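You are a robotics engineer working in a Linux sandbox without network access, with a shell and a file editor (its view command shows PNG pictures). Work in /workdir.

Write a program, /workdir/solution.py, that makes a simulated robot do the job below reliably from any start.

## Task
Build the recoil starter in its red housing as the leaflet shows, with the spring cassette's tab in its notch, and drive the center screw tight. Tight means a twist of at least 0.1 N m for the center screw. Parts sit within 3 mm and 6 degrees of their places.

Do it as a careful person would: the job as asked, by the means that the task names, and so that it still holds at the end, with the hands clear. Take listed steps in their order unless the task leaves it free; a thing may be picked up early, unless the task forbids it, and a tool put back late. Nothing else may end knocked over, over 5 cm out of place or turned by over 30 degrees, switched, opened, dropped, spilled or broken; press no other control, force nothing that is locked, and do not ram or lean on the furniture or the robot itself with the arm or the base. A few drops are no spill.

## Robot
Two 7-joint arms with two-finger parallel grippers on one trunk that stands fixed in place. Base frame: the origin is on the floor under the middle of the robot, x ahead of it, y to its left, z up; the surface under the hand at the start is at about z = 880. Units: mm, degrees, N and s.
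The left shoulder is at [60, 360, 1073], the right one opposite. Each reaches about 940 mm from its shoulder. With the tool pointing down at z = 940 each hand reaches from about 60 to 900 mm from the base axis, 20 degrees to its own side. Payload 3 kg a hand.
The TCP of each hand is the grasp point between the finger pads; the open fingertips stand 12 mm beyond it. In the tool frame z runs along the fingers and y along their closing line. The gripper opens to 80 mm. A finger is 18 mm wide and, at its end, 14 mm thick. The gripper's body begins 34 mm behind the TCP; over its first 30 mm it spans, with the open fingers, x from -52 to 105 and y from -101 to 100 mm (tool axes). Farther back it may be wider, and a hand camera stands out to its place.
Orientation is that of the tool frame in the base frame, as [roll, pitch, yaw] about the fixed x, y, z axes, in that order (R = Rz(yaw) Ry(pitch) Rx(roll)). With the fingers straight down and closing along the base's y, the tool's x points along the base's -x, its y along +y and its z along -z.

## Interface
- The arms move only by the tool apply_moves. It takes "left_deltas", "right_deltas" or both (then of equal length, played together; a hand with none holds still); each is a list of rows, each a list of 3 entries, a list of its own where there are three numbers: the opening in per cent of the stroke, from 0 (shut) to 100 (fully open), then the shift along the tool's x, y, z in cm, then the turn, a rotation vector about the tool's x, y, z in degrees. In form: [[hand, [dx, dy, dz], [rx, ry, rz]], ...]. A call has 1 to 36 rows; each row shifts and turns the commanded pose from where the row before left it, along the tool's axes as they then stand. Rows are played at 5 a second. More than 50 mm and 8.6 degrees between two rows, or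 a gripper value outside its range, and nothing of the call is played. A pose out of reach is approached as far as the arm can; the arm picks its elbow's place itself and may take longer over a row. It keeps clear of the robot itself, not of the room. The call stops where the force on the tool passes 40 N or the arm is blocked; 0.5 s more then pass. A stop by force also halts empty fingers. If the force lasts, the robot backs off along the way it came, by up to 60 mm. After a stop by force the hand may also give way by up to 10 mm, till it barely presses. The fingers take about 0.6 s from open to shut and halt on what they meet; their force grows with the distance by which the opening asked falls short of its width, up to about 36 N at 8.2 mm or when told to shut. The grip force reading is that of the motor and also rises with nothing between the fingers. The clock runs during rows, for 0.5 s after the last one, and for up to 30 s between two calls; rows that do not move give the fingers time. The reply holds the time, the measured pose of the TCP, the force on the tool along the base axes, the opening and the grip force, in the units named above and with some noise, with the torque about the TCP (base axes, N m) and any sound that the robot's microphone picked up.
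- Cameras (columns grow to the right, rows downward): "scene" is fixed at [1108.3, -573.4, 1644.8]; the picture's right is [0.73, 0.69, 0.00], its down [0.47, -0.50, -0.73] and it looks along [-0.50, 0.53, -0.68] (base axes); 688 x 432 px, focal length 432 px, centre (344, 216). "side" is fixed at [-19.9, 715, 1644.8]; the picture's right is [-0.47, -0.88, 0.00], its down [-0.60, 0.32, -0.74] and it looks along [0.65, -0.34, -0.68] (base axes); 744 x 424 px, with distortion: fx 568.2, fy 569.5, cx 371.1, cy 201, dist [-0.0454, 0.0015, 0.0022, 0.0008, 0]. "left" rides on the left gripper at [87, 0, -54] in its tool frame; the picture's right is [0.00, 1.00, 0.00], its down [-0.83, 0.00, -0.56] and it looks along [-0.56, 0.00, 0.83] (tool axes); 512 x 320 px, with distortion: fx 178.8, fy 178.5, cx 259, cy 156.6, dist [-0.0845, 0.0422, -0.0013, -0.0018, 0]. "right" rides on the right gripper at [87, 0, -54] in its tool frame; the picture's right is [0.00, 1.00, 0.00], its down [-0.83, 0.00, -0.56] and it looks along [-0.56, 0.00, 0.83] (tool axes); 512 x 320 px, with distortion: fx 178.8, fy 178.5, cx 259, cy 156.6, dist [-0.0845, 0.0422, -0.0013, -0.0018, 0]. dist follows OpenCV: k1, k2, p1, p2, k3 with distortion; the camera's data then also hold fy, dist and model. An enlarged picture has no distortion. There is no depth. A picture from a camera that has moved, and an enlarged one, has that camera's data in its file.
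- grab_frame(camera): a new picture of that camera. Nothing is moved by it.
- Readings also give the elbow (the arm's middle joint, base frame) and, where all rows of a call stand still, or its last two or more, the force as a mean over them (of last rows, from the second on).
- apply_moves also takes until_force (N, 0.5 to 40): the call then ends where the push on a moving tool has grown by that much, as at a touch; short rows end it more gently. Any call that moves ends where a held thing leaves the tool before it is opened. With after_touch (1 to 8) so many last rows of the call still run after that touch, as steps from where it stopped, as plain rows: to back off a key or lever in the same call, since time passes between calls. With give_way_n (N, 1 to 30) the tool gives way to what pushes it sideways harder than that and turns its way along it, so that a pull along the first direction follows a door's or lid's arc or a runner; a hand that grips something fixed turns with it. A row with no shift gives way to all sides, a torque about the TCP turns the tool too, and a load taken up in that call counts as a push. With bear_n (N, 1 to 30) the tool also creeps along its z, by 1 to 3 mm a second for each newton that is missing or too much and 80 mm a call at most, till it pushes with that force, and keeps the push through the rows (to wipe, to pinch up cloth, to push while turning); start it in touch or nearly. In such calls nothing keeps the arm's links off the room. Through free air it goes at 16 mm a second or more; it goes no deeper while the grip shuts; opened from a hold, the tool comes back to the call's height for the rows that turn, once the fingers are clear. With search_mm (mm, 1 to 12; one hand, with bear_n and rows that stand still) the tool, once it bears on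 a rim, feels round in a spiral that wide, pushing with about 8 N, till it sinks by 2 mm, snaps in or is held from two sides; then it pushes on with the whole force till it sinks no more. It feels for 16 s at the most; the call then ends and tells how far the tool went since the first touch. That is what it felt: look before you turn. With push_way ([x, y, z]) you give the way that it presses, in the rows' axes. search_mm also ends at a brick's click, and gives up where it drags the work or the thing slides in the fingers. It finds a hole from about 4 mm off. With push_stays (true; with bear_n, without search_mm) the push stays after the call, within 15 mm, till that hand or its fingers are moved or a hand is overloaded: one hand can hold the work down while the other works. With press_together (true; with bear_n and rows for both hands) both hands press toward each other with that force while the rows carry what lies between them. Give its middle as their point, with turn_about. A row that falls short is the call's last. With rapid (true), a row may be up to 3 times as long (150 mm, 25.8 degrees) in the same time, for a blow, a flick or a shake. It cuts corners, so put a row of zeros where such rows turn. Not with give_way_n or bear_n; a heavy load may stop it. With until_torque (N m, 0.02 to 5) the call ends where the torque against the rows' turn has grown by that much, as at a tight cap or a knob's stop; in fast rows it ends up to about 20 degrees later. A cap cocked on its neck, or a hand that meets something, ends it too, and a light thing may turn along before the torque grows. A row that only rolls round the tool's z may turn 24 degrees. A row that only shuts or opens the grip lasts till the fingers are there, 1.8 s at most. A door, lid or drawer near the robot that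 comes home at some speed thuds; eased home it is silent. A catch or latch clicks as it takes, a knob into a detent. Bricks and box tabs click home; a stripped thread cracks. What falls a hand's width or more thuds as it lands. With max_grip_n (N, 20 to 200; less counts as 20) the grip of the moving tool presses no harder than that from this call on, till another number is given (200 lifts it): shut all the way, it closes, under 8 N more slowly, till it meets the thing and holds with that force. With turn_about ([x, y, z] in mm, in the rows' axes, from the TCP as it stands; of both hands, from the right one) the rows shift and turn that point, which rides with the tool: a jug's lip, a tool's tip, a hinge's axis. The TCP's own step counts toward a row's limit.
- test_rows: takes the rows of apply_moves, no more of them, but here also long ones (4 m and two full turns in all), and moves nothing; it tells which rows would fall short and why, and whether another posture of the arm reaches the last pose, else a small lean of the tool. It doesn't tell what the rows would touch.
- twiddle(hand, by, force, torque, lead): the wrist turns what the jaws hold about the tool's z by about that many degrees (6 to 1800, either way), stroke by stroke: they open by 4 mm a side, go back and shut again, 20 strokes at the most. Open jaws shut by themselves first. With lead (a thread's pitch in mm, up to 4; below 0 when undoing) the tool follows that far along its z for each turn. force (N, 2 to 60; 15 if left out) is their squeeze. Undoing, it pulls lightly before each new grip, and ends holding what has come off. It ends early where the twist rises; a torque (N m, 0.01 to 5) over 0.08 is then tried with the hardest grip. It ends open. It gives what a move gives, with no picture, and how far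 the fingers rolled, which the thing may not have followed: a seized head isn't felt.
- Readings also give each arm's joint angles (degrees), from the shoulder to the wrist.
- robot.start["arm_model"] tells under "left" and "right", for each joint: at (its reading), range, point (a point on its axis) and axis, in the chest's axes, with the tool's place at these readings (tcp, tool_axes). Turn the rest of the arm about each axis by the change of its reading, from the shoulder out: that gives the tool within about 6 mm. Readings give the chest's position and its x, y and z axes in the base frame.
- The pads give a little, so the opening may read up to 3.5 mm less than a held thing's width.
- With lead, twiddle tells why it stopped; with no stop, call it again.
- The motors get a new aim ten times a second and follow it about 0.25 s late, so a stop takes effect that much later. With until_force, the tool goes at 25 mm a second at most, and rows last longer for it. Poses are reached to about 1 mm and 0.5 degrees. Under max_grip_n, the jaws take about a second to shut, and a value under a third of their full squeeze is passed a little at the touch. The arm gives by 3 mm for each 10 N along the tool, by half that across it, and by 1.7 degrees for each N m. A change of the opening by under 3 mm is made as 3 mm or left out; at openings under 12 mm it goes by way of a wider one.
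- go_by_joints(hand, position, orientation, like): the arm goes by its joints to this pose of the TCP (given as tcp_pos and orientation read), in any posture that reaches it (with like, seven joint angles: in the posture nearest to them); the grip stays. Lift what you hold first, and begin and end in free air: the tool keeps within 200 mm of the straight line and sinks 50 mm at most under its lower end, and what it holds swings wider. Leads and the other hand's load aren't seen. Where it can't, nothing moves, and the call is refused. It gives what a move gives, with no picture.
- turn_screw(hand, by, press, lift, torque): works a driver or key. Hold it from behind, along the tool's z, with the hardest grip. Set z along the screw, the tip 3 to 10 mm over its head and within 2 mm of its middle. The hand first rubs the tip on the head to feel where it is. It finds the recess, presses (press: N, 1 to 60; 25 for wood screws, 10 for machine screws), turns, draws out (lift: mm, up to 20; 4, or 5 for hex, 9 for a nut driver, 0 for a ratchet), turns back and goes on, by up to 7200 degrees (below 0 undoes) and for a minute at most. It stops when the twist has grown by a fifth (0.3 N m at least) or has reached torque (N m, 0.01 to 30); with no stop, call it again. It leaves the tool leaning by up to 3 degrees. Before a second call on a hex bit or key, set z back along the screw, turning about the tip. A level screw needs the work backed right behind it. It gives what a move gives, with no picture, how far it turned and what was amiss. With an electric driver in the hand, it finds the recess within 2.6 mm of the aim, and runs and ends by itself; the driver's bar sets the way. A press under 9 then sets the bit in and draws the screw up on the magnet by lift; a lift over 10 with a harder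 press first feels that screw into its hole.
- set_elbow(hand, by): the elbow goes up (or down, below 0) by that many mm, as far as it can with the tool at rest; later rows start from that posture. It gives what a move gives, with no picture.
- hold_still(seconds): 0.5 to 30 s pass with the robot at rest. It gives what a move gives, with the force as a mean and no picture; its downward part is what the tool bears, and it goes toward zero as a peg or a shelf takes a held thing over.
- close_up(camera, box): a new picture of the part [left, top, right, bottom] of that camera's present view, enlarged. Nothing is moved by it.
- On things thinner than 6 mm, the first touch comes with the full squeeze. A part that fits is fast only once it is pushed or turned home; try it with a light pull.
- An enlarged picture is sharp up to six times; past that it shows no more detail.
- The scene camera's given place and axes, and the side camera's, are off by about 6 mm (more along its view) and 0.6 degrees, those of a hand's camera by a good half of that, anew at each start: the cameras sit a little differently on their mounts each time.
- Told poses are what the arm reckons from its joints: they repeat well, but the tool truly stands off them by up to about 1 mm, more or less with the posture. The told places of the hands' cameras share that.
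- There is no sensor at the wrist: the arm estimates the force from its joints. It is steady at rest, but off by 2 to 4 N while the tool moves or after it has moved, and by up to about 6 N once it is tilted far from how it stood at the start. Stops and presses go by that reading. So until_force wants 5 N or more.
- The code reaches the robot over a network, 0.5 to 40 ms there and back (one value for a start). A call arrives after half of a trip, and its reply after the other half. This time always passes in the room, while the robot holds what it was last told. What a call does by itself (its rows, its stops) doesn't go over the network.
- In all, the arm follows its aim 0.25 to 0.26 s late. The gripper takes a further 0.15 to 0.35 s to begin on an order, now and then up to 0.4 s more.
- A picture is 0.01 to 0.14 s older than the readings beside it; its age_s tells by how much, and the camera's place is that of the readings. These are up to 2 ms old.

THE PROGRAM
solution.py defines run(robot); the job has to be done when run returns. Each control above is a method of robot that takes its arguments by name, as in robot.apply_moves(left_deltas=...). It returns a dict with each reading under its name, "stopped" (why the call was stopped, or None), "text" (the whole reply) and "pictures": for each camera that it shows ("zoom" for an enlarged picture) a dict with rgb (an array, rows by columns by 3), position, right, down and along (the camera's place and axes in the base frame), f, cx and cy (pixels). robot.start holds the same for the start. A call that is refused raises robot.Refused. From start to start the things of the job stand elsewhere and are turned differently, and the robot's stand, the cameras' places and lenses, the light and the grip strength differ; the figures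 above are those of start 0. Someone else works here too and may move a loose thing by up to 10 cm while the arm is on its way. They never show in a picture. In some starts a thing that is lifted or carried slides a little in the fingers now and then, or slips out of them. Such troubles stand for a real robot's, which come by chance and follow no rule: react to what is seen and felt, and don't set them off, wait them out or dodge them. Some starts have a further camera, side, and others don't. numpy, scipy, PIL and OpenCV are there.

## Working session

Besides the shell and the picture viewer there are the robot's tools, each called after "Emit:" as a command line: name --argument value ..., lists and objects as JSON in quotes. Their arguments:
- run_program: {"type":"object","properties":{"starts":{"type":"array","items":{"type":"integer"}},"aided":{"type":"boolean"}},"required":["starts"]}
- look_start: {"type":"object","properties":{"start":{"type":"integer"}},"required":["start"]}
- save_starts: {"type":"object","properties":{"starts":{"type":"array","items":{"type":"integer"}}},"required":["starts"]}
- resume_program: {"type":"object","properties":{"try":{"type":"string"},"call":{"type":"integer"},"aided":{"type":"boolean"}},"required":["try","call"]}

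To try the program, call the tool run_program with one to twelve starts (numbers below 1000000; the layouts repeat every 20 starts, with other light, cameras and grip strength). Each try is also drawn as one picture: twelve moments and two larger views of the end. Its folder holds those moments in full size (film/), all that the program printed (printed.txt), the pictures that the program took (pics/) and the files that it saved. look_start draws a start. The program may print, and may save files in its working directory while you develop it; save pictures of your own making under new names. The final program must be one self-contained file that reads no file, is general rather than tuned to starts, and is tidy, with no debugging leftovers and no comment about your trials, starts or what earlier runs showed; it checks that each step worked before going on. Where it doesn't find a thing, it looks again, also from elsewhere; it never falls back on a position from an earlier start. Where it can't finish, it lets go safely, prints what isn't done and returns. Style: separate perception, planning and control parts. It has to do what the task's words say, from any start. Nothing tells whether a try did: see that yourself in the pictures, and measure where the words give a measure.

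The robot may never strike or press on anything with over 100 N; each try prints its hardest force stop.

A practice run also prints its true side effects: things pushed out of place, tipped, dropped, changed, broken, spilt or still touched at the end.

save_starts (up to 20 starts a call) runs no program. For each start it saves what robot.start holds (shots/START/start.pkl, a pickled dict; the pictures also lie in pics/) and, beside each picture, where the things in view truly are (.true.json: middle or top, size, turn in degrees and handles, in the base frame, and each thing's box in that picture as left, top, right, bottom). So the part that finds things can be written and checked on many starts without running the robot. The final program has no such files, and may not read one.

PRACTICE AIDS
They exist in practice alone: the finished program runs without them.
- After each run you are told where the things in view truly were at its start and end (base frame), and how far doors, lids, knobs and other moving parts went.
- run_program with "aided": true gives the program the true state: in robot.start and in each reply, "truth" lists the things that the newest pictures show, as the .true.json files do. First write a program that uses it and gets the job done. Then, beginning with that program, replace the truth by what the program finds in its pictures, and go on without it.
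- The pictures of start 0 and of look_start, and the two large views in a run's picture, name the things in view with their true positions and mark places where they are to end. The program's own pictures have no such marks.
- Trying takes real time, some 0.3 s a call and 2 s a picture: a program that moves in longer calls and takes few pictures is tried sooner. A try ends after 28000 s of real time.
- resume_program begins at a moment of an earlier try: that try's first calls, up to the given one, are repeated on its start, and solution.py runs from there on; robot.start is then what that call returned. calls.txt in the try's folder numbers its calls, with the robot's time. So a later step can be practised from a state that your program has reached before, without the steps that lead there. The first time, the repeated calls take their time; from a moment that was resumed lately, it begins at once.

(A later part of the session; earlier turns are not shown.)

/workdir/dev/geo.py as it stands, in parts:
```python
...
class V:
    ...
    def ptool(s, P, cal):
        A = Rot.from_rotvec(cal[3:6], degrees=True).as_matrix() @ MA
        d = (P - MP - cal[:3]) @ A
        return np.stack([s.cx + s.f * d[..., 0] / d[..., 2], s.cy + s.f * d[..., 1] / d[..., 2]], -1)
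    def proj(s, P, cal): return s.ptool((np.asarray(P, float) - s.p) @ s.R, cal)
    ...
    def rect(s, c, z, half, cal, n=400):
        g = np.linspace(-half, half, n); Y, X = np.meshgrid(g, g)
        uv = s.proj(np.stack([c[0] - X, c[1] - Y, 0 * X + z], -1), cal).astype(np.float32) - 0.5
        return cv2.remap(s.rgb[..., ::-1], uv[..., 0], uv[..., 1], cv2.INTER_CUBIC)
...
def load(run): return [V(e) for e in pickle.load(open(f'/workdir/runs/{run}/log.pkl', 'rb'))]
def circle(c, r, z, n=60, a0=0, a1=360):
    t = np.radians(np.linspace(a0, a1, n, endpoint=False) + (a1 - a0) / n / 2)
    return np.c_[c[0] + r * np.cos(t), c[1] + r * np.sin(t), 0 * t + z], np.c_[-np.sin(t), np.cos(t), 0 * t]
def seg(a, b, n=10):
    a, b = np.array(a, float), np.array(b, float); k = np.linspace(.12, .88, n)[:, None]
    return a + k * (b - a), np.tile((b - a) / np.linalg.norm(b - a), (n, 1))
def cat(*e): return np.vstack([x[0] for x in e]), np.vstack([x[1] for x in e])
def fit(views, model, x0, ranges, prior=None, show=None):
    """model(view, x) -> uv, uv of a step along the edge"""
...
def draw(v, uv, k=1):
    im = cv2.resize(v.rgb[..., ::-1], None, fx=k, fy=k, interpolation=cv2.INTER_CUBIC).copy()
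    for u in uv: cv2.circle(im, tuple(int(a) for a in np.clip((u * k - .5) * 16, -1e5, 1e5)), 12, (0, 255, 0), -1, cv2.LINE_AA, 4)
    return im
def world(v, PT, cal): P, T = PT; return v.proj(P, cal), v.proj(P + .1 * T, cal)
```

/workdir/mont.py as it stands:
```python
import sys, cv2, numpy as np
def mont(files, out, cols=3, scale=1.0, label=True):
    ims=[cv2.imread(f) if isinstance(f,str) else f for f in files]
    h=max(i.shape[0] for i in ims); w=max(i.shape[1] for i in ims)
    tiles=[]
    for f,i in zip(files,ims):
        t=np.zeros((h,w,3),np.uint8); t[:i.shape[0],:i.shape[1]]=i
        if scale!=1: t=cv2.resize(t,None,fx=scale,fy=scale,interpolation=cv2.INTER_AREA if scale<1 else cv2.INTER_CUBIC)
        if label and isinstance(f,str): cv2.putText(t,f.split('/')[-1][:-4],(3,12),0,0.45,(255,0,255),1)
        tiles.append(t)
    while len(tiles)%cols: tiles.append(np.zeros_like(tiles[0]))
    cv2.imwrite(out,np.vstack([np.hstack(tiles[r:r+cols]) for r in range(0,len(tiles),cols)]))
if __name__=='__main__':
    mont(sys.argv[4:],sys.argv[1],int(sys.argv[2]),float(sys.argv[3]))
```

View /workdir/pics/a.png

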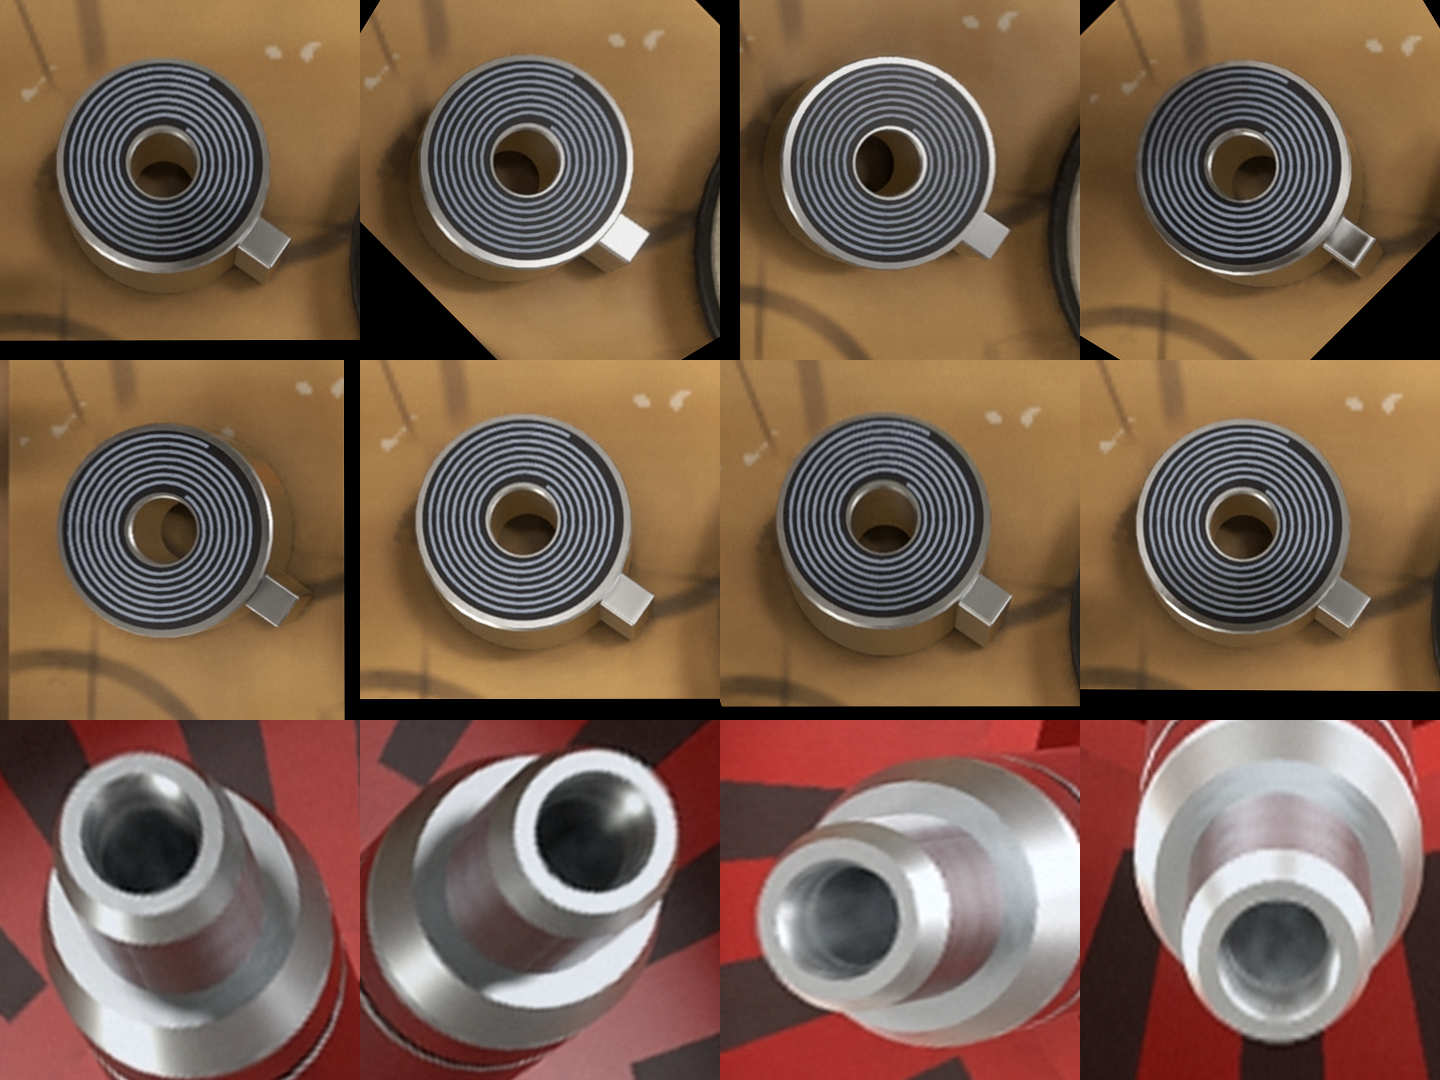

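```bash
cd /workdir; cat > dev/g1.py <<'EOF'
import sys; sys.path.insert(0,'dev')
from geo import *
L=load('004_start0'); z=np.zeros(6)
# left: photometric alignment of the cassette's face
VS=[v for v in L if v.tag=='cassette']
g=np.linspace(-26,26,100);X,Y=np.meshgrid(g,g);m=(np.hypot(X,Y)<25.5)&(np.hypot(X,Y)>9.5)
P=np.c_[788+X[m],272+Y[m],899+0*X[m]]
c0=[]
for v in VS:
    x=fit([v],lambda v,x:world(v,cat(circle(x,8.3,899,40)),z),[789,272],[12,6,3]) 
    c0.append(x); 
print(np.array(c0))
def model(v,x): return world(v,cat(circle(x[6:8],x[9],x[8],60),circle(x[6:8],x[10],x[8],40)),x[:6])
x=fit(VS,model,[0,0,0,0,0,0,788.5,272,899,24.5,9.3],[8,6,4,3,2,2],prior=lambda x:np.r_[x[:3]/3,x[3:6]/.35]*.5,show='pics/a.png')
print(x)
calL=x[:6]
VS=[v for v in L if v.tag=='post']
uv0=[(263,207),(263,205),(265,212),(256,215)]
o=least_squares(lambda x:np.r_[np.concatenate([v.proj([x[3],x[4],941],np.r_[x[:3],0,0,0])-u for v,u in zip(VS,[(263,202),(265,203),(262,198),(255,207)])]),x[:3]*.1],[0,0,0,768,-20]);print(o.x,o.fun)
def model(v,x): return world(v,cat(circle(x[6:8],x[9],941,40),circle(x[6:8],x[10],941,40)),x[:6])
x=fit(VS,model,[*o.x[:3],0,0,0,*o.x[3:],941,4.3,3.3],[4,4,3,2,2],prior=lambda x:np.r_[x[:3]/3,x[3:6]/.35]*.5,show='pics/b.png')
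print(x)
pickle.dump(dict(left=calL,right=x[:6]),open('dev/cal0.pkl','wb'))
EOF
python3 dev/g1.py; python3 mont.py pics/a.png 1 1 pics/a.png pics/b.png
```

```text
median residual px 0.67
median residual px 0.36
median residual px 0.31
median residual px 0.54
median residual px 0.89
median residual px 0.44
median residual px 0.42
median residual px 0.78
[[788.29 272.16]
 [789.5  271.3 ]
 [789.21 270.77]
 [787.74 271.93]
 [786.97 271.55]
 [789.35 272.09]
 [789.44 272.04]
 [788.14 272.36]]
median residual px 0.51
[  2.4    0.03  -4.08   0.08   0.33   0.45 788.15 271.1  900.11  24.98   9.96]
[ -3.8   -0.81   6.84 768.51 -20.56] [-1.36 -1.07 -0.4  -2.35 -1.19  4.69  2.91 -1.23 -0.38 -0.08  0.68]
median residual px 0.51
[-1.08e+01 -7.58e-01  3.80e+00 -1.48e-01  3.56e+00  1.62e-01  7.69e+02 -2.05e+01 -5.57e+11  4.60e+00  3.16e+00]
```

View /workdir/pics/a.png

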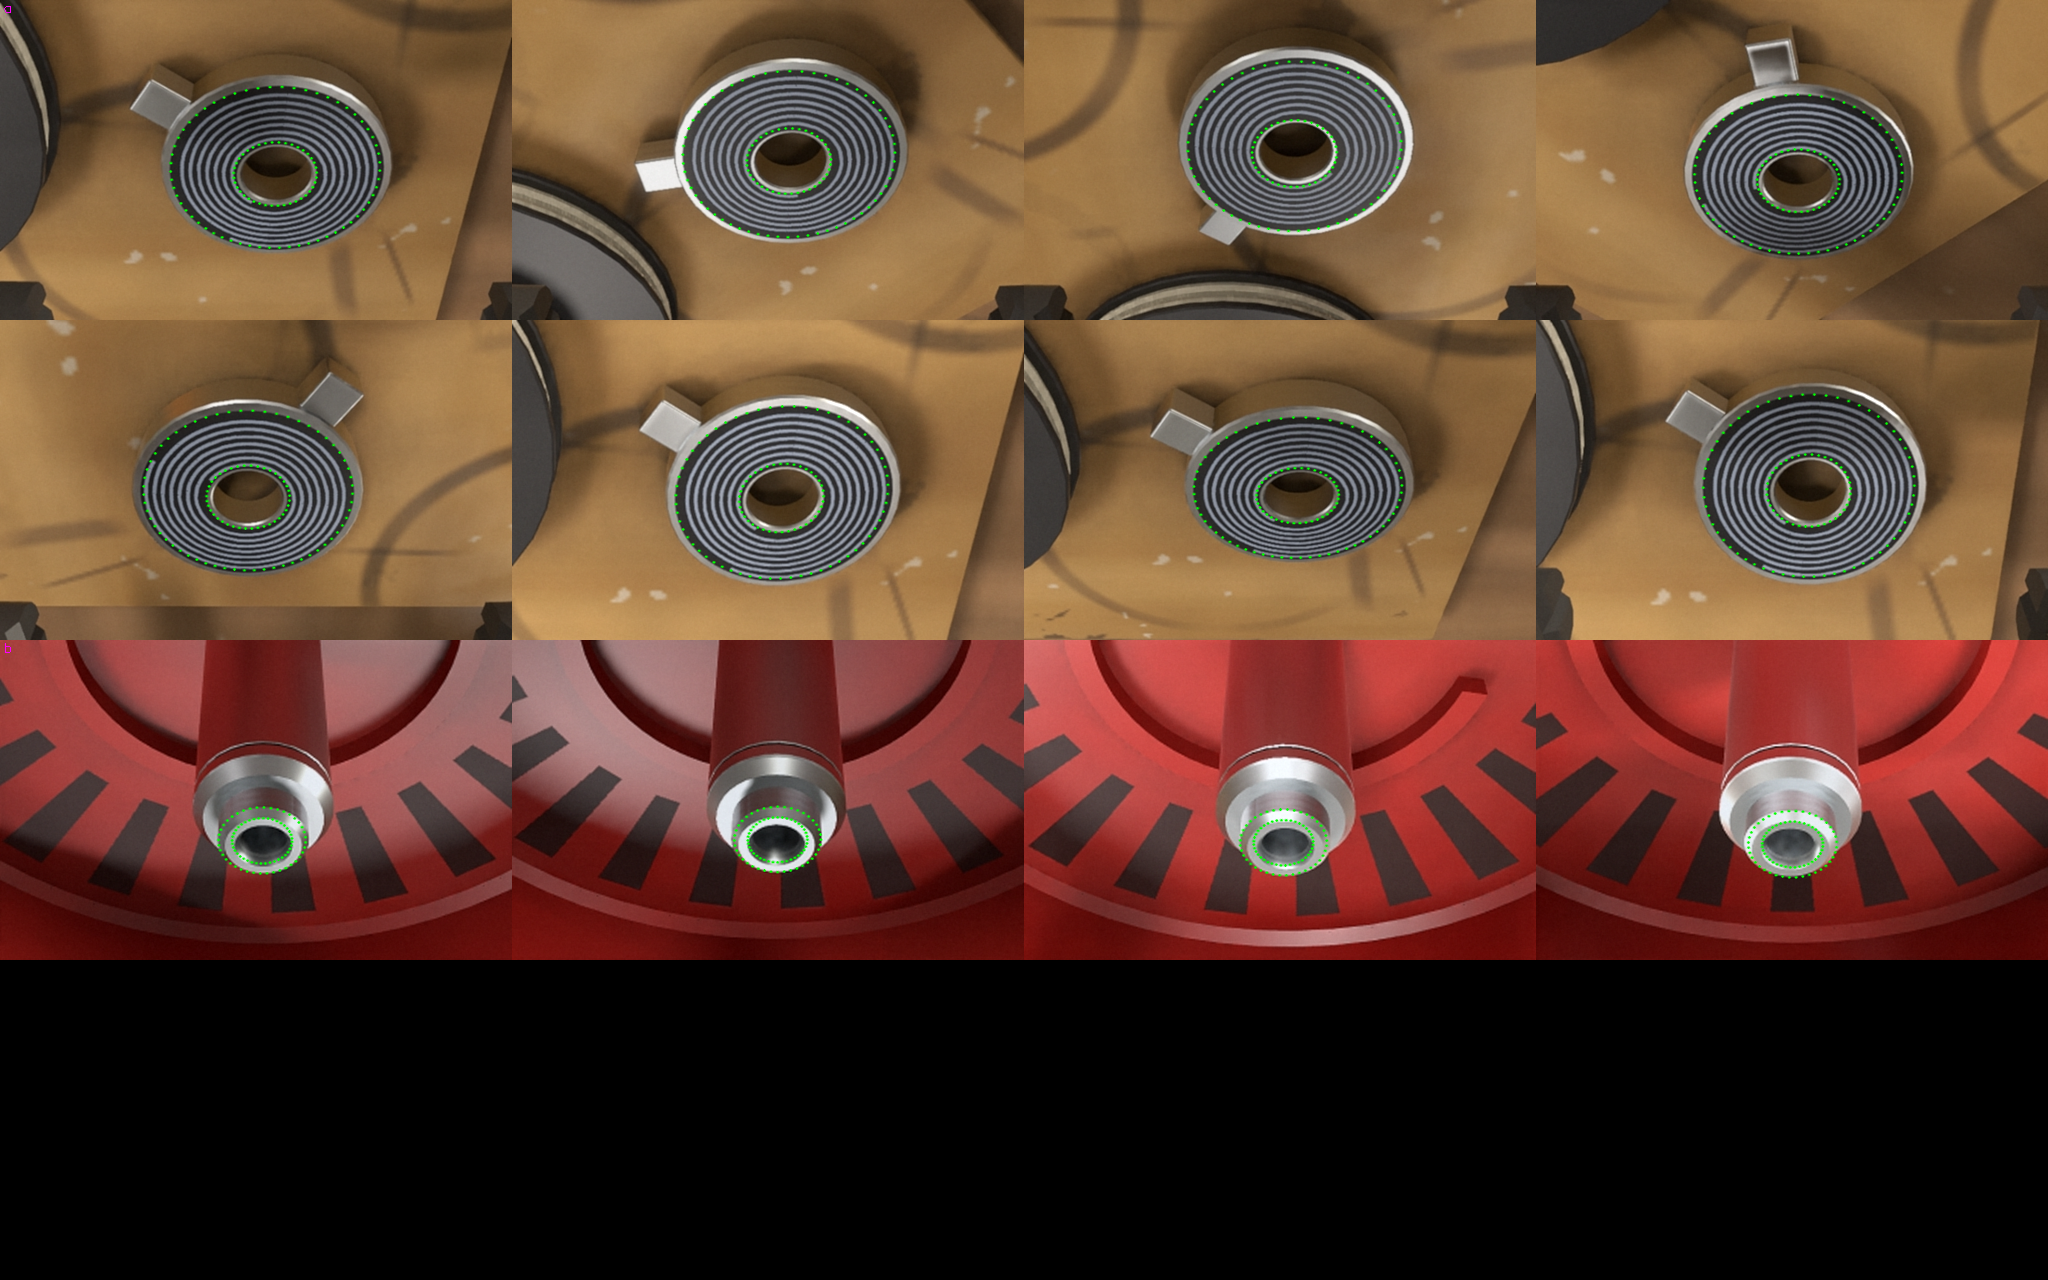

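```bash
cd /workdir; cat > dev/g2.py <<'EOF'
import sys; sys.path.insert(0,'dev')
from geo import *
L=load('004_start0'); cal=pickle.load(open('dev/cal0.pkl','rb')); c=cal['left']
F=[v for v in L if v.tag=='finger']
pts={'A':[(265,53),(251,56),(242,59)],'B':[(188,190),(209,188),(218,186)],'C':[(133,192),(159,191),(168,190)],'D':[(202,192),(222,190),(231,190)],'E':[(255,293),(253,289),(248,287)],'F':[(337,291),(332,282),(324,280)],'G':[(212,54),(204,57),(196,60)]}
for k,uv in pts.items():
    o=least_squares(lambda x:np.concatenate([v.ptool(x-[0,v.open/2,0],c)-u for v,u in zip(F[0:6:2],uv)]),[0,-5,0]); print(k,o.x,o.fun)
mont([draw(F[0],[],2),draw(F[1],[],2),draw(F[6],[],2),draw(F[13],[],2)],'pics/a.png',2)
EOF
python3 dev/g2.py
```

```text
A [ 6.22 -9.42 10.62] [-0.33  0.2   0.92 -0.06 -0.59 -0.15]
B [ 8.03 -9.22 -6.09] [-0.11  0.26  0.3  -0.95 -0.19  0.7 ]
C [  8.26 -13.83  -6.52] [ 0.31  1.35 -0.86 -1.    0.55 -0.42]
D [ 7.78 -8.   -6.2 ] [-0.19  1.    0.53 -0.33 -0.34 -0.74]
E [-9.42 -7.93 -6.35] [ 0.08  2.62 -0.2  -1.01  0.12 -1.78]
F [-9.16  0.17 -5.97] [ 0.27 -0.84 -0.77  0.76  0.49  0.12]
G [  7.26 -14.21   9.66] [ 0.02  0.24 -0.05 -0.07  0.03 -0.19]
```

View /workdir/pics/a.png

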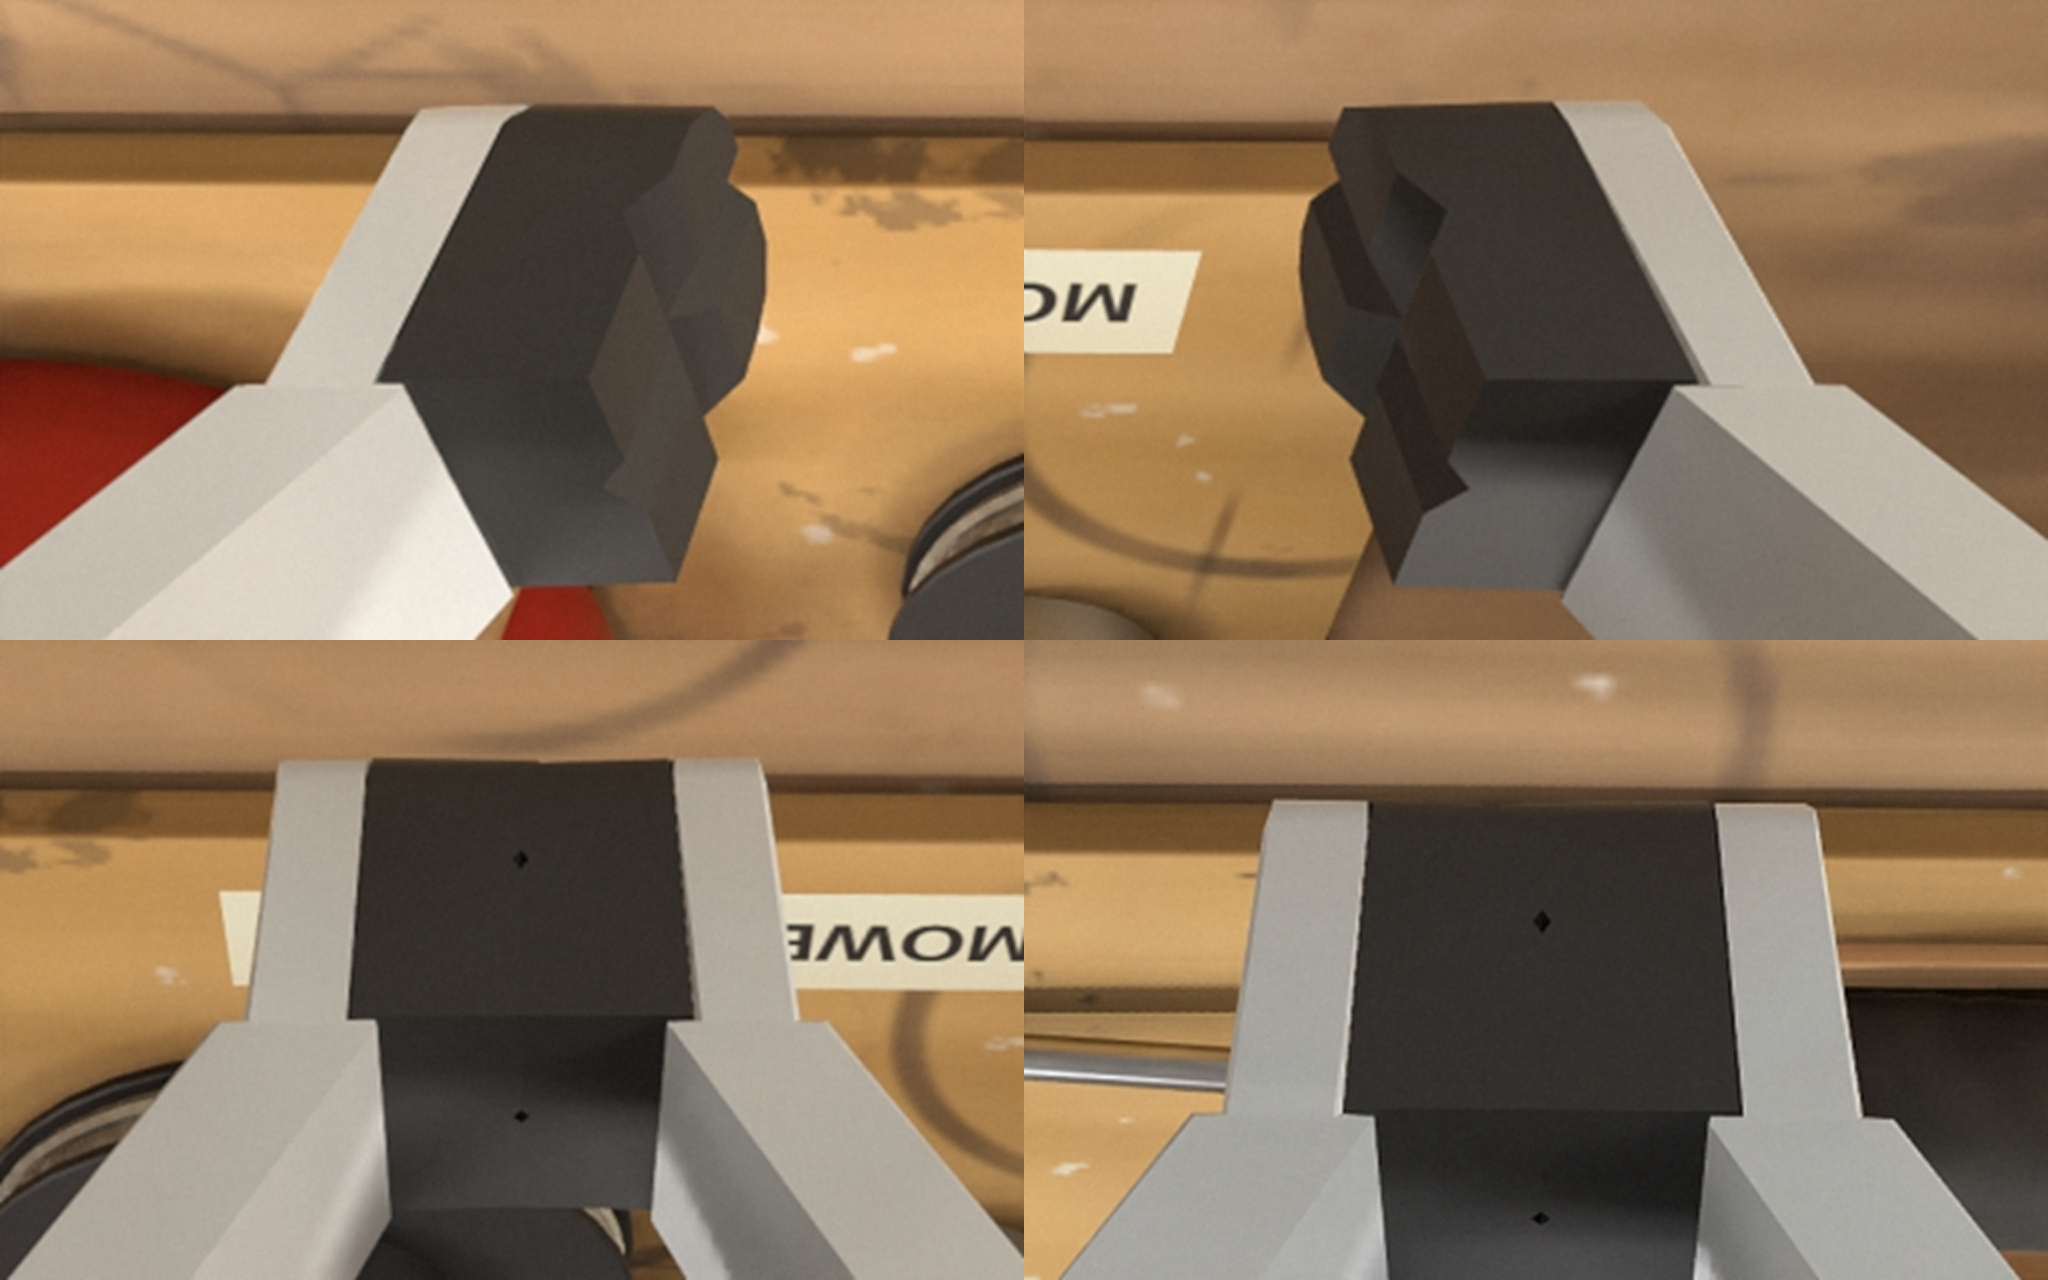

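```bash
cd /workdir; cat > dev/g3.py <<'EOF'
import sys; sys.path.insert(0,'dev')
from geo import *
L=load('004_start0'); cal=pickle.load(open('dev/cal0.pkl','rb'))
F=[v for v in L if v.tag=='finger']
G0=np.array([8.7, 9.2,9.2, 11.3,11.3, 8.0,8.0, 14.0,14.2,14.0,14.2, -5.6,-5.6, 9.2, 9.2])
def fingers(o,g):
    out=[]
    for k,sg in enumerate((-1,1)):
        y=lambda d: sg*(o/2+d)
        out+=[seg((g[0],y(g[1+k]),-5.6),(g[0],y(g[13+k]),8.5),12), seg((7.5,y(1.5),g[3+k]),(7.5,y(13),g[3+k]),12),
              seg((g[0],y(g[5+k]),-5.8),(-g[0],y(g[5+k]),-5.8),10), seg((-g[0],y(.5),-5.6),(-g[0],y(7),-5.6),8),
              seg((g[0],y(g[7+2*k]),-5.6),(g[0],y(g[8+2*k]),8.5),8), seg((g[0],y(1),-5.6),(g[0],y(7.5),-5.6),6)]
    return cat(*out)
def tool(v,PT,c): P,T=PT; return v.ptool(P,c),v.ptool(P+.1*T,c)
o=least_squares(lambda c:np.r_[F[13].ptool(np.array([[8.7,-9.2,-5.6],[8.7,9.2,-5.6],[8.7,0,3.2],[0,0,-5.6]]),c).ravel()-[160,235,359,236,259,140.5,258,289],F[7].ptool(np.array([8.7,-49.2,-5.6]),c)-[114,239],F[8].ptool(np.array([8.7,49.2,-5.6]),c)-[408,243],c[3:]*5],np.zeros(6));print(o.x,o.fun)
cR=o.x
cL=cal['left']+[.6,0,.5,0,0,0]
for h,c in (('left',cL),('right',cR)):
    x=fit([v for v in F if v.hand==h],lambda v,x:tool(v,fingers(v.open,G0),x),c,[8,5,3],prior=lambda x:x[3:]/.35);print(x)
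    cal[h]=x
VS=F+[v for v in L if v.tag=='cassette']
def model(v,x):
    c=x[:6] if v.hand=='left' else x[6:12]
    if v.tag=='finger': return tool(v,fingers(v.open,x[15:]),c)
    return world(v,cat(circle(x[12:14],25,x[14],30),circle(x[12:14],10,x[14],10)),c)
x=fit(F,model,np.r_[cal['left'],cal['right'],788.15,271.1,899.5,G0],[4,3,2,2],prior=lambda x:np.r_[x[3:6]/.3,x[9:12]/.3,(x[15:]-G0)*.5,(x[12:15]-[788,271,899])],show='pics/a.png')
print(x[:6],x[6:12],x[15:])
cal=dict(left=x[:6],right=x[6:12]); pickle.dump(cal,open('dev/cal0.pkl','wb'))
for v in L:
    if v.tag=='cassette': print(fit([v],lambda v,x:world(v,cat(circle(x,25,x[2],60),circle(x,10,x[2],20)),cal['left']),[788.15,271.1,899.5],[5,3,2,2]))
EOF
python3 dev/g3.py | grep -v median
```

```text
[-2.24 -0.38  5.57  0.29 -0.07 -0.  ] [-11.39   0.15  11.16   0.24   0.21   0.84   0.9    0.5    1.58  -0.62  -2.37  -0.93   1.45  -0.35  -0.02]
[ 3.   -0.52 -3.37  0.07  0.28  0.2 ]
[-2.47 -0.45  6.14  0.35 -0.38 -0.1 ]
[ 3.15 -0.26 -3.51  0.13  0.31  0.32] [-3.   -0.53  4.62  0.32  0.68 -0.11] [ 8.72  9.34  9.3  11.67 11.63  8.03  8.   14.13 14.17 14.24 14.17 -5.6  -5.6   9.39  9.36]
[787.86 270.71 899.06]
[787.64 271.35 899.61]
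[788.48 270.36 898.09]
[787.   269.55 901.5 ]
[788.13 270.18 900.14]
[787.93 270.85 899.08]
[788.1  270.73 899.02]
[788.08 270.72 898.91]
```

View /workdir/pics/a.png

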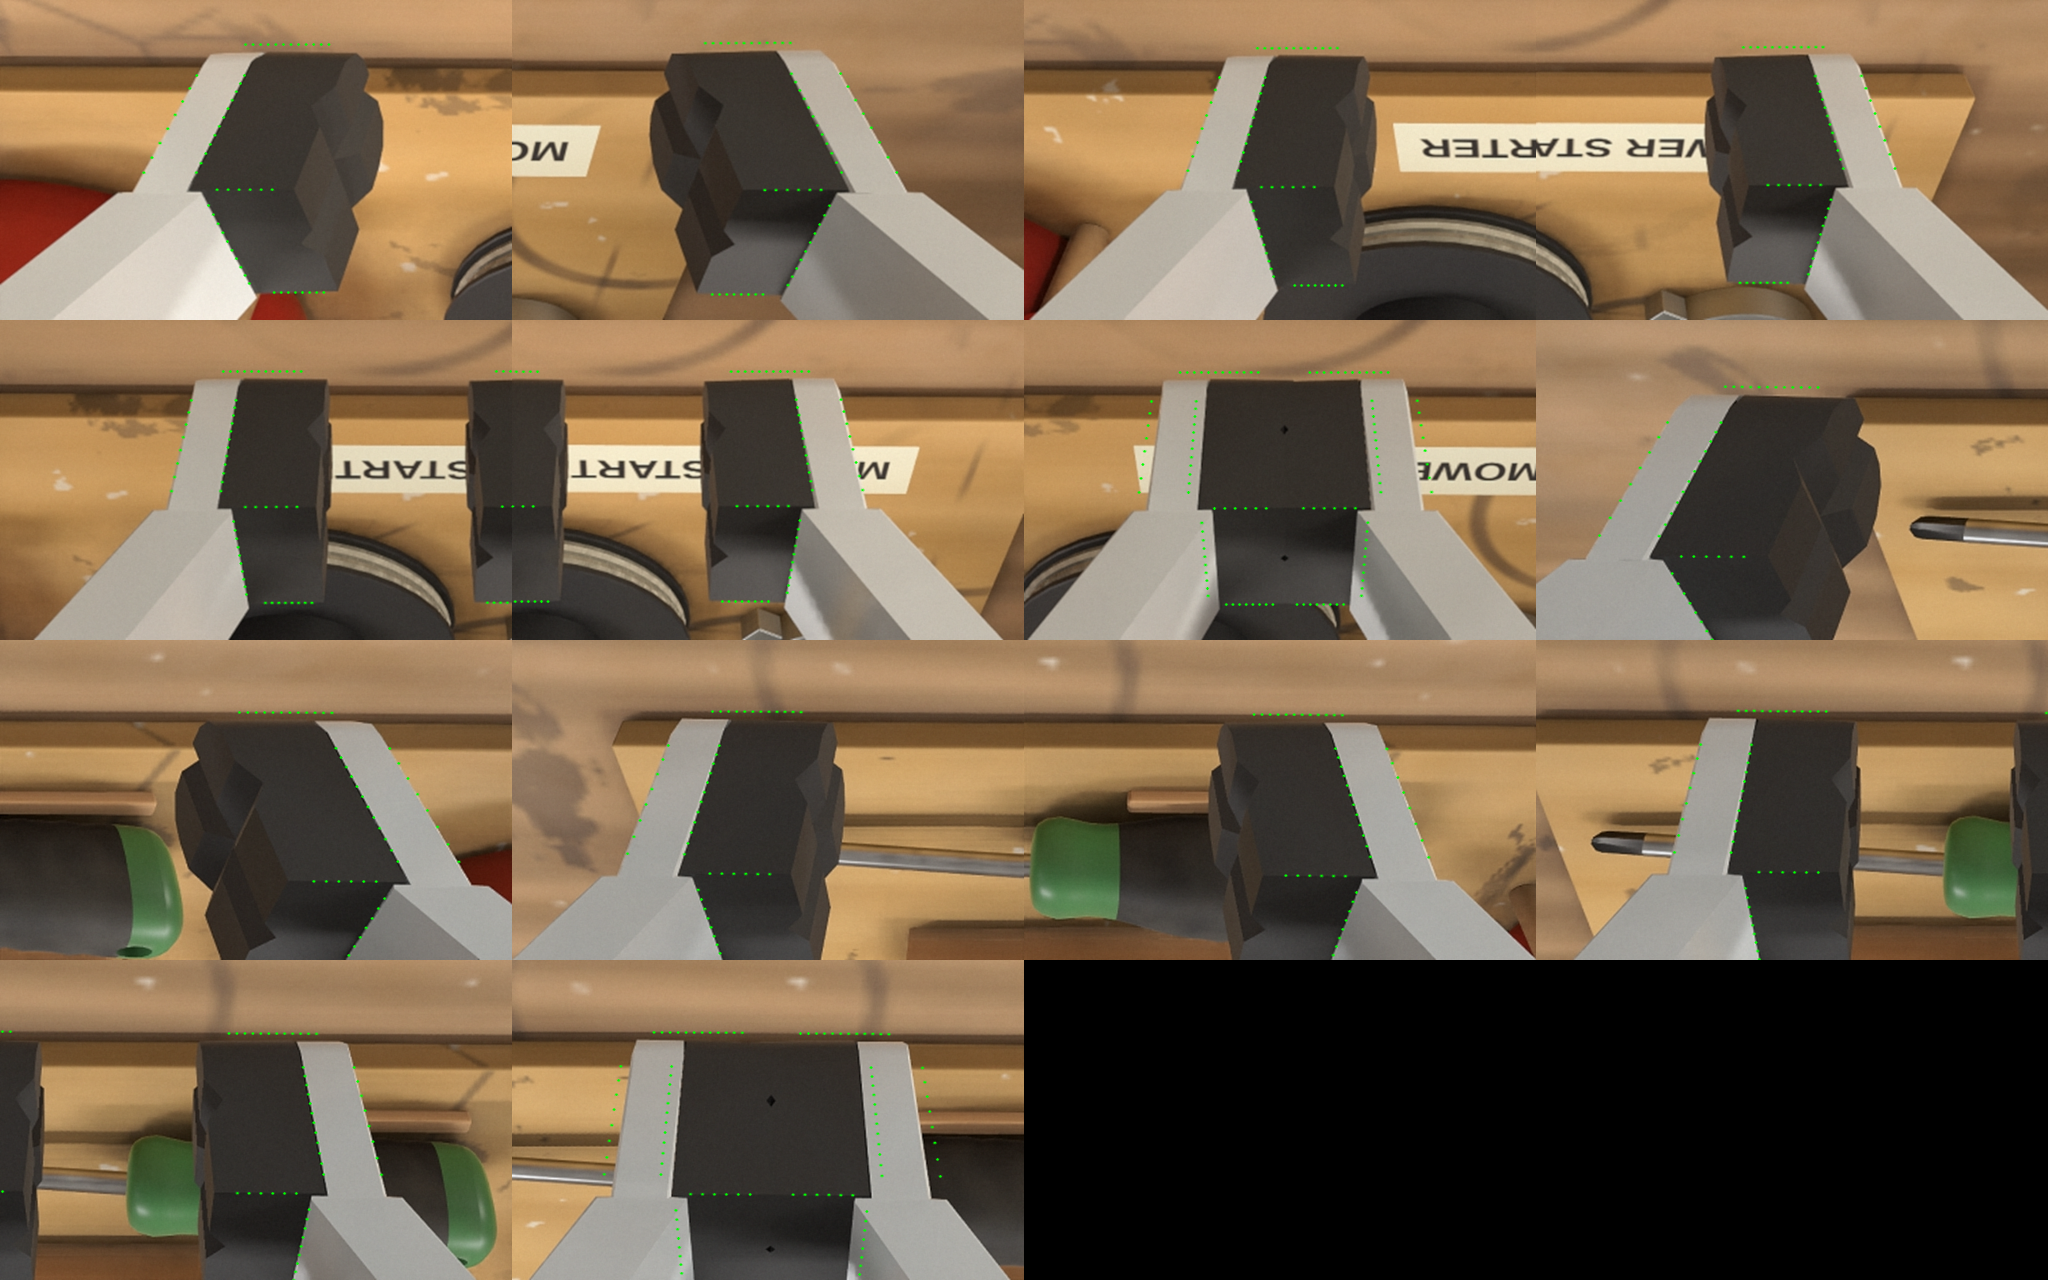

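```bash
cd /workdir; sed -i 's/11.3,11.3, 8.0/10.3,10.3, 8.0/; s/^F=\[v for v in L if v.tag==.finger.\]/F=[v for v in L if v.tag=="finger"]; F13=F[13]/; s/^cR=o.x/cR=o.x; F=[v for v in F if v.open>5]/' dev/g3.py; python3 dev/g3.py | grep -v median | head -6
cat > dev/g4.py <<'EOF'
import sys; sys.path.insert(0,'dev')
from geo import *
L=load('004_start0'); cal=pickle.load(open('dev/cal0.pkl','rb'))
def rzmap(views,cs,rs,zs):
    out=np.zeros((len(zs),len(rs)))
    t=np.linspace(0,2*np.pi,72,endpoint=False)
    for v,c in zip(views,cs):
        gx=cv2.Sobel(v.img,cv2.CV_32F,1,0)/8; gy=cv2.Sobel(v.img,cv2.CV_32F,0,1)/8
        for i,z in enumerate(zs):
            P=np.stack([c[0]+rs[:,None]*np.cos(t),c[1]+rs[:,None]*np.sin(t),z+0*rs[:,None]*t],-1)
            uv=v.proj(P,cal[v.hand]).astype(np.float32)-.5; T=np.roll(uv,1,1)-np.roll(uv,-1,1); T/=np.linalg.norm(T,axis=2,keepdims=True)
            a=cv2.remap(gx,uv[...,0],uv[...,1],1); b=cv2.remap(gy,uv[...,0],uv[...,1],1)
            out[i]+=np.sqrt(np.linalg.norm(a*T[...,1:]-b*T[...,:1],axis=2)).mean(1)
    return out
def peaks(name,views,cs,rs,zs,n=10):
    from scipy.ndimage import maximum_filter
    m=rzmap(views,cs,rs,zs); pk=(m==maximum_filter(m,7)); i,j=np.nonzero(pk); o=np.argsort(-m[i,j])[:n]
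    print(name,' '.join(f'(r{rs[j[k]]:.2f} z{zs[i[k]]:.1f} {m[i[k],j[k]]/len(views):.2f})' for k in o))
def centre(views,x0,r,z,rng=(8,5,3,2)):
    cs=[fit([v],lambda v,x:world(v,cat(*[circle(x,a,b,40) for a,b in zip(np.atleast_1d(r),np.atleast_1d(z))]),cal[v.hand]),x0,rng) for v in views]
    print(np.array(cs).tolist()); return cs
T=lambda t:[v for v in L if v.tag==t]
if __name__=='__main__':
    ims=[v.rect([768,-20],941,8,cal[v.hand],400) for v in T('post')]
    ims+=[v.rect([768,162],913,32,cal[v.hand],400) for v in T('hub')]+[T('cassette')[2].rect([788,271],899,40,cal['left'],400)]
    ims+=[v.rect([772,-172],911,20,cal[v.hand],400) for v in T('pawl')]+[T('ring')[2].rect([768,-20],895,40,cal['right'],400)]
    mont(ims,'pics/a.png',4)
    peaks('cassette',T('cassette')[:1]+T('cassette')[5:],[[788,270.75]]*4,np.arange(5,32,.1),np.arange(886,901,.1),25)
    peaks('post',T('post'),[[768,-20]]*4,np.arange(1.5,10,.1),np.arange(925,944,.1),14)
    peaks('ring',T('ring'),[[768,-20]]*4,np.arange(24,45,.1),np.arange(886,902,.1))
    peaks('housing',T('housing'),[[768,-20]]*4,np.arange(58,82,.2),np.arange(886,932,.2))
    peaks('hub',T('hub'),[[768,162]]*3,np.arange(6,32,.1),np.arange(898,917,.1))
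    peaks('reel',T('reel'),[[768,162]]*3,np.arange(50,62,.2),np.arange(886,910,.2))
    peaks('collar',T('collar'),[[838,-210]]*2,np.arange(6,14,.1),np.arange(886,902,.1))
    peaks('plate',T('plate'),[[840,-300]]*2,np.arange(2,30,.1),np.arange(886,902,.1),14)
    peaks('screw',T('screw'),[[768,-270]]*2,np.arange(1.5,7,.05),np.arange(900,914,.1))
EOF
python3 dev/g4.py
```

```text
[-2.24 -0.38  5.57  0.29 -0.07 -0.  ] [-11.39   0.15  11.16   0.24   0.21   0.84   0.9    0.5    1.58  -0.62  -2.37  -0.93   1.45  -0.35  -0.02]
[ 3.11 -0.5  -3.13  0.11  0.11  0.18]
[-2.67 -0.45  5.71  0.36 -0.08 -0.11]
[ 3.25 -0.27 -3.4   0.13  0.24  0.31] [-2.9  -0.55  4.75  0.32  0.57 -0.12] [ 8.74  9.34  9.3  10.62 10.51  8.04  8.02 14.14 14.16 14.24 14.16 -5.6  -5.6   9.39  9.35]
[787.88 270.71 899.11]
[787.67 271.31 899.63]
cassette (r11.80 z899.2 0.65) (r13.70 z899.4 0.64) (r12.70 z899.5 0.64) (r14.70 z899.5 0.64) (r16.70 z899.4 0.64) (r22.80 z899.2 0.64) (r20.70 z899.4 0.64) (r18.60 z899.5 0.64) (r15.70 z899.4 0.63) (r19.80 z899.2 0.63) (r17.70 z899.4 0.63) (r21.70 z899.3 0.63) (r12.60 z898.3 0.61) (r9.90 z899.2 0.60) (r15.60 z898.4 0.60) (r13.60 z898.4 0.60) (r17.60 z898.4 0.59) (r14.60 z898.4 0.59) (r25.00 z899.1 0.59) (r16.80 z900.4 0.59) (r16.60 z898.4 0.59) (r12.80 z900.4 0.59) (r19.60 z898.4 0.59) (r21.70 z900.8 0.59) (r18.60 z898.4 0.59)
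post (r2.80 z940.4 0.40) (r3.10 z942.0 0.40) (r3.70 z941.4 0.40) (r8.20 z934.7 0.37) (r4.20 z942.0 0.37) (r2.60 z941.4 0.36) (r5.00 z939.9 0.36) (r2.40 z941.0 0.36) (r4.40 z940.6 0.34) (r6.80 z938.1 0.33) (r7.80 z935.6 0.31) (r4.80 z941.3 0.30) (r2.20 z943.0 0.29) (r1.50 z943.7 0.29)
ring (r29.00 z897.0 0.35) (r30.40 z890.3 0.31) (r31.40 z888.9 0.30) (r29.80 z891.4 0.30) (r28.10 z894.2 0.28) (r31.60 z893.3 0.27) (r28.60 z893.2 0.27) (r29.10 z892.5 0.27) (r32.60 z892.1 0.27) (r27.30 z895.1 0.25)
housing (r71.80 z922.4 0.59) (r75.40 z919.2 0.42) (r72.60 z894.4 0.39) (r75.60 z922.2 0.38) (r69.20 z897.6 0.37) (r69.80 z893.2 0.33) (r61.80 z931.0 0.30) (r59.80 z931.2 0.30) (r65.80 z900.6 0.30) (r75.20 z888.0 0.29)
hub (r8.20 z911.9 0.52) (r28.60 z911.5 0.19) (r11.90 z916.9 0.18) (r13.80 z905.5 0.17) (r6.00 z905.9 0.17) (r12.30 z907.2 0.16) (r27.10 z908.1 0.16) (r27.80 z909.6 0.16) (r26.80 z907.4 0.15) (r6.00 z904.8 0.15)
reel (r58.00 z901.8 0.41) (r58.40 z894.6 0.20) (r59.40 z906.8 0.19) (r58.00 z892.4 0.19) (r57.40 z889.4 0.18) (r57.00 z886.0 0.18) (r60.20 z909.8 0.17) (r54.80 z888.0 0.17) (r56.20 z893.4 0.17) (r55.80 z891.8 0.17)
collar (r8.30 z898.7 0.35) (r11.30 z899.1 0.30) (r7.70 z898.0 0.28) (r9.00 z899.7 0.25) (r9.40 z896.7 0.24) (r9.70 z900.6 0.23) (r10.70 z898.2 0.22) (r6.10 z892.9 0.22) (r6.90 z892.1 0.22) (r9.90 z896.1 0.21)
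plate (r3.50 z899.5 0.49) (r27.20 z891.0 0.36) (r13.00 z900.3 0.27) (r11.30 z890.3 0.26) (r11.60 z891.7 0.26) (r11.90 z891.2 0.26) (r10.90 z890.8 0.25) (r9.30 z887.4 0.24) (r8.40 z886.1 0.24) (r12.10 z892.5 0.24) (r9.90 z888.3 0.24) (r2.00 z900.2 0.24) (r10.40 z889.0 0.23) (r13.70 z894.6 0.23)
screw (r2.20 z912.6 0.32) (r2.95 z911.9 0.32) (r2.40 z911.3 0.31) (r2.65 z912.1 0.31) (r5.35 z910.7 0.31) (r1.80 z912.1 0.30) (r3.25 z912.8 0.30) (r1.60 z910.3 0.29) (r2.70 z913.3 0.29) (r4.70 z909.9 0.28)
```

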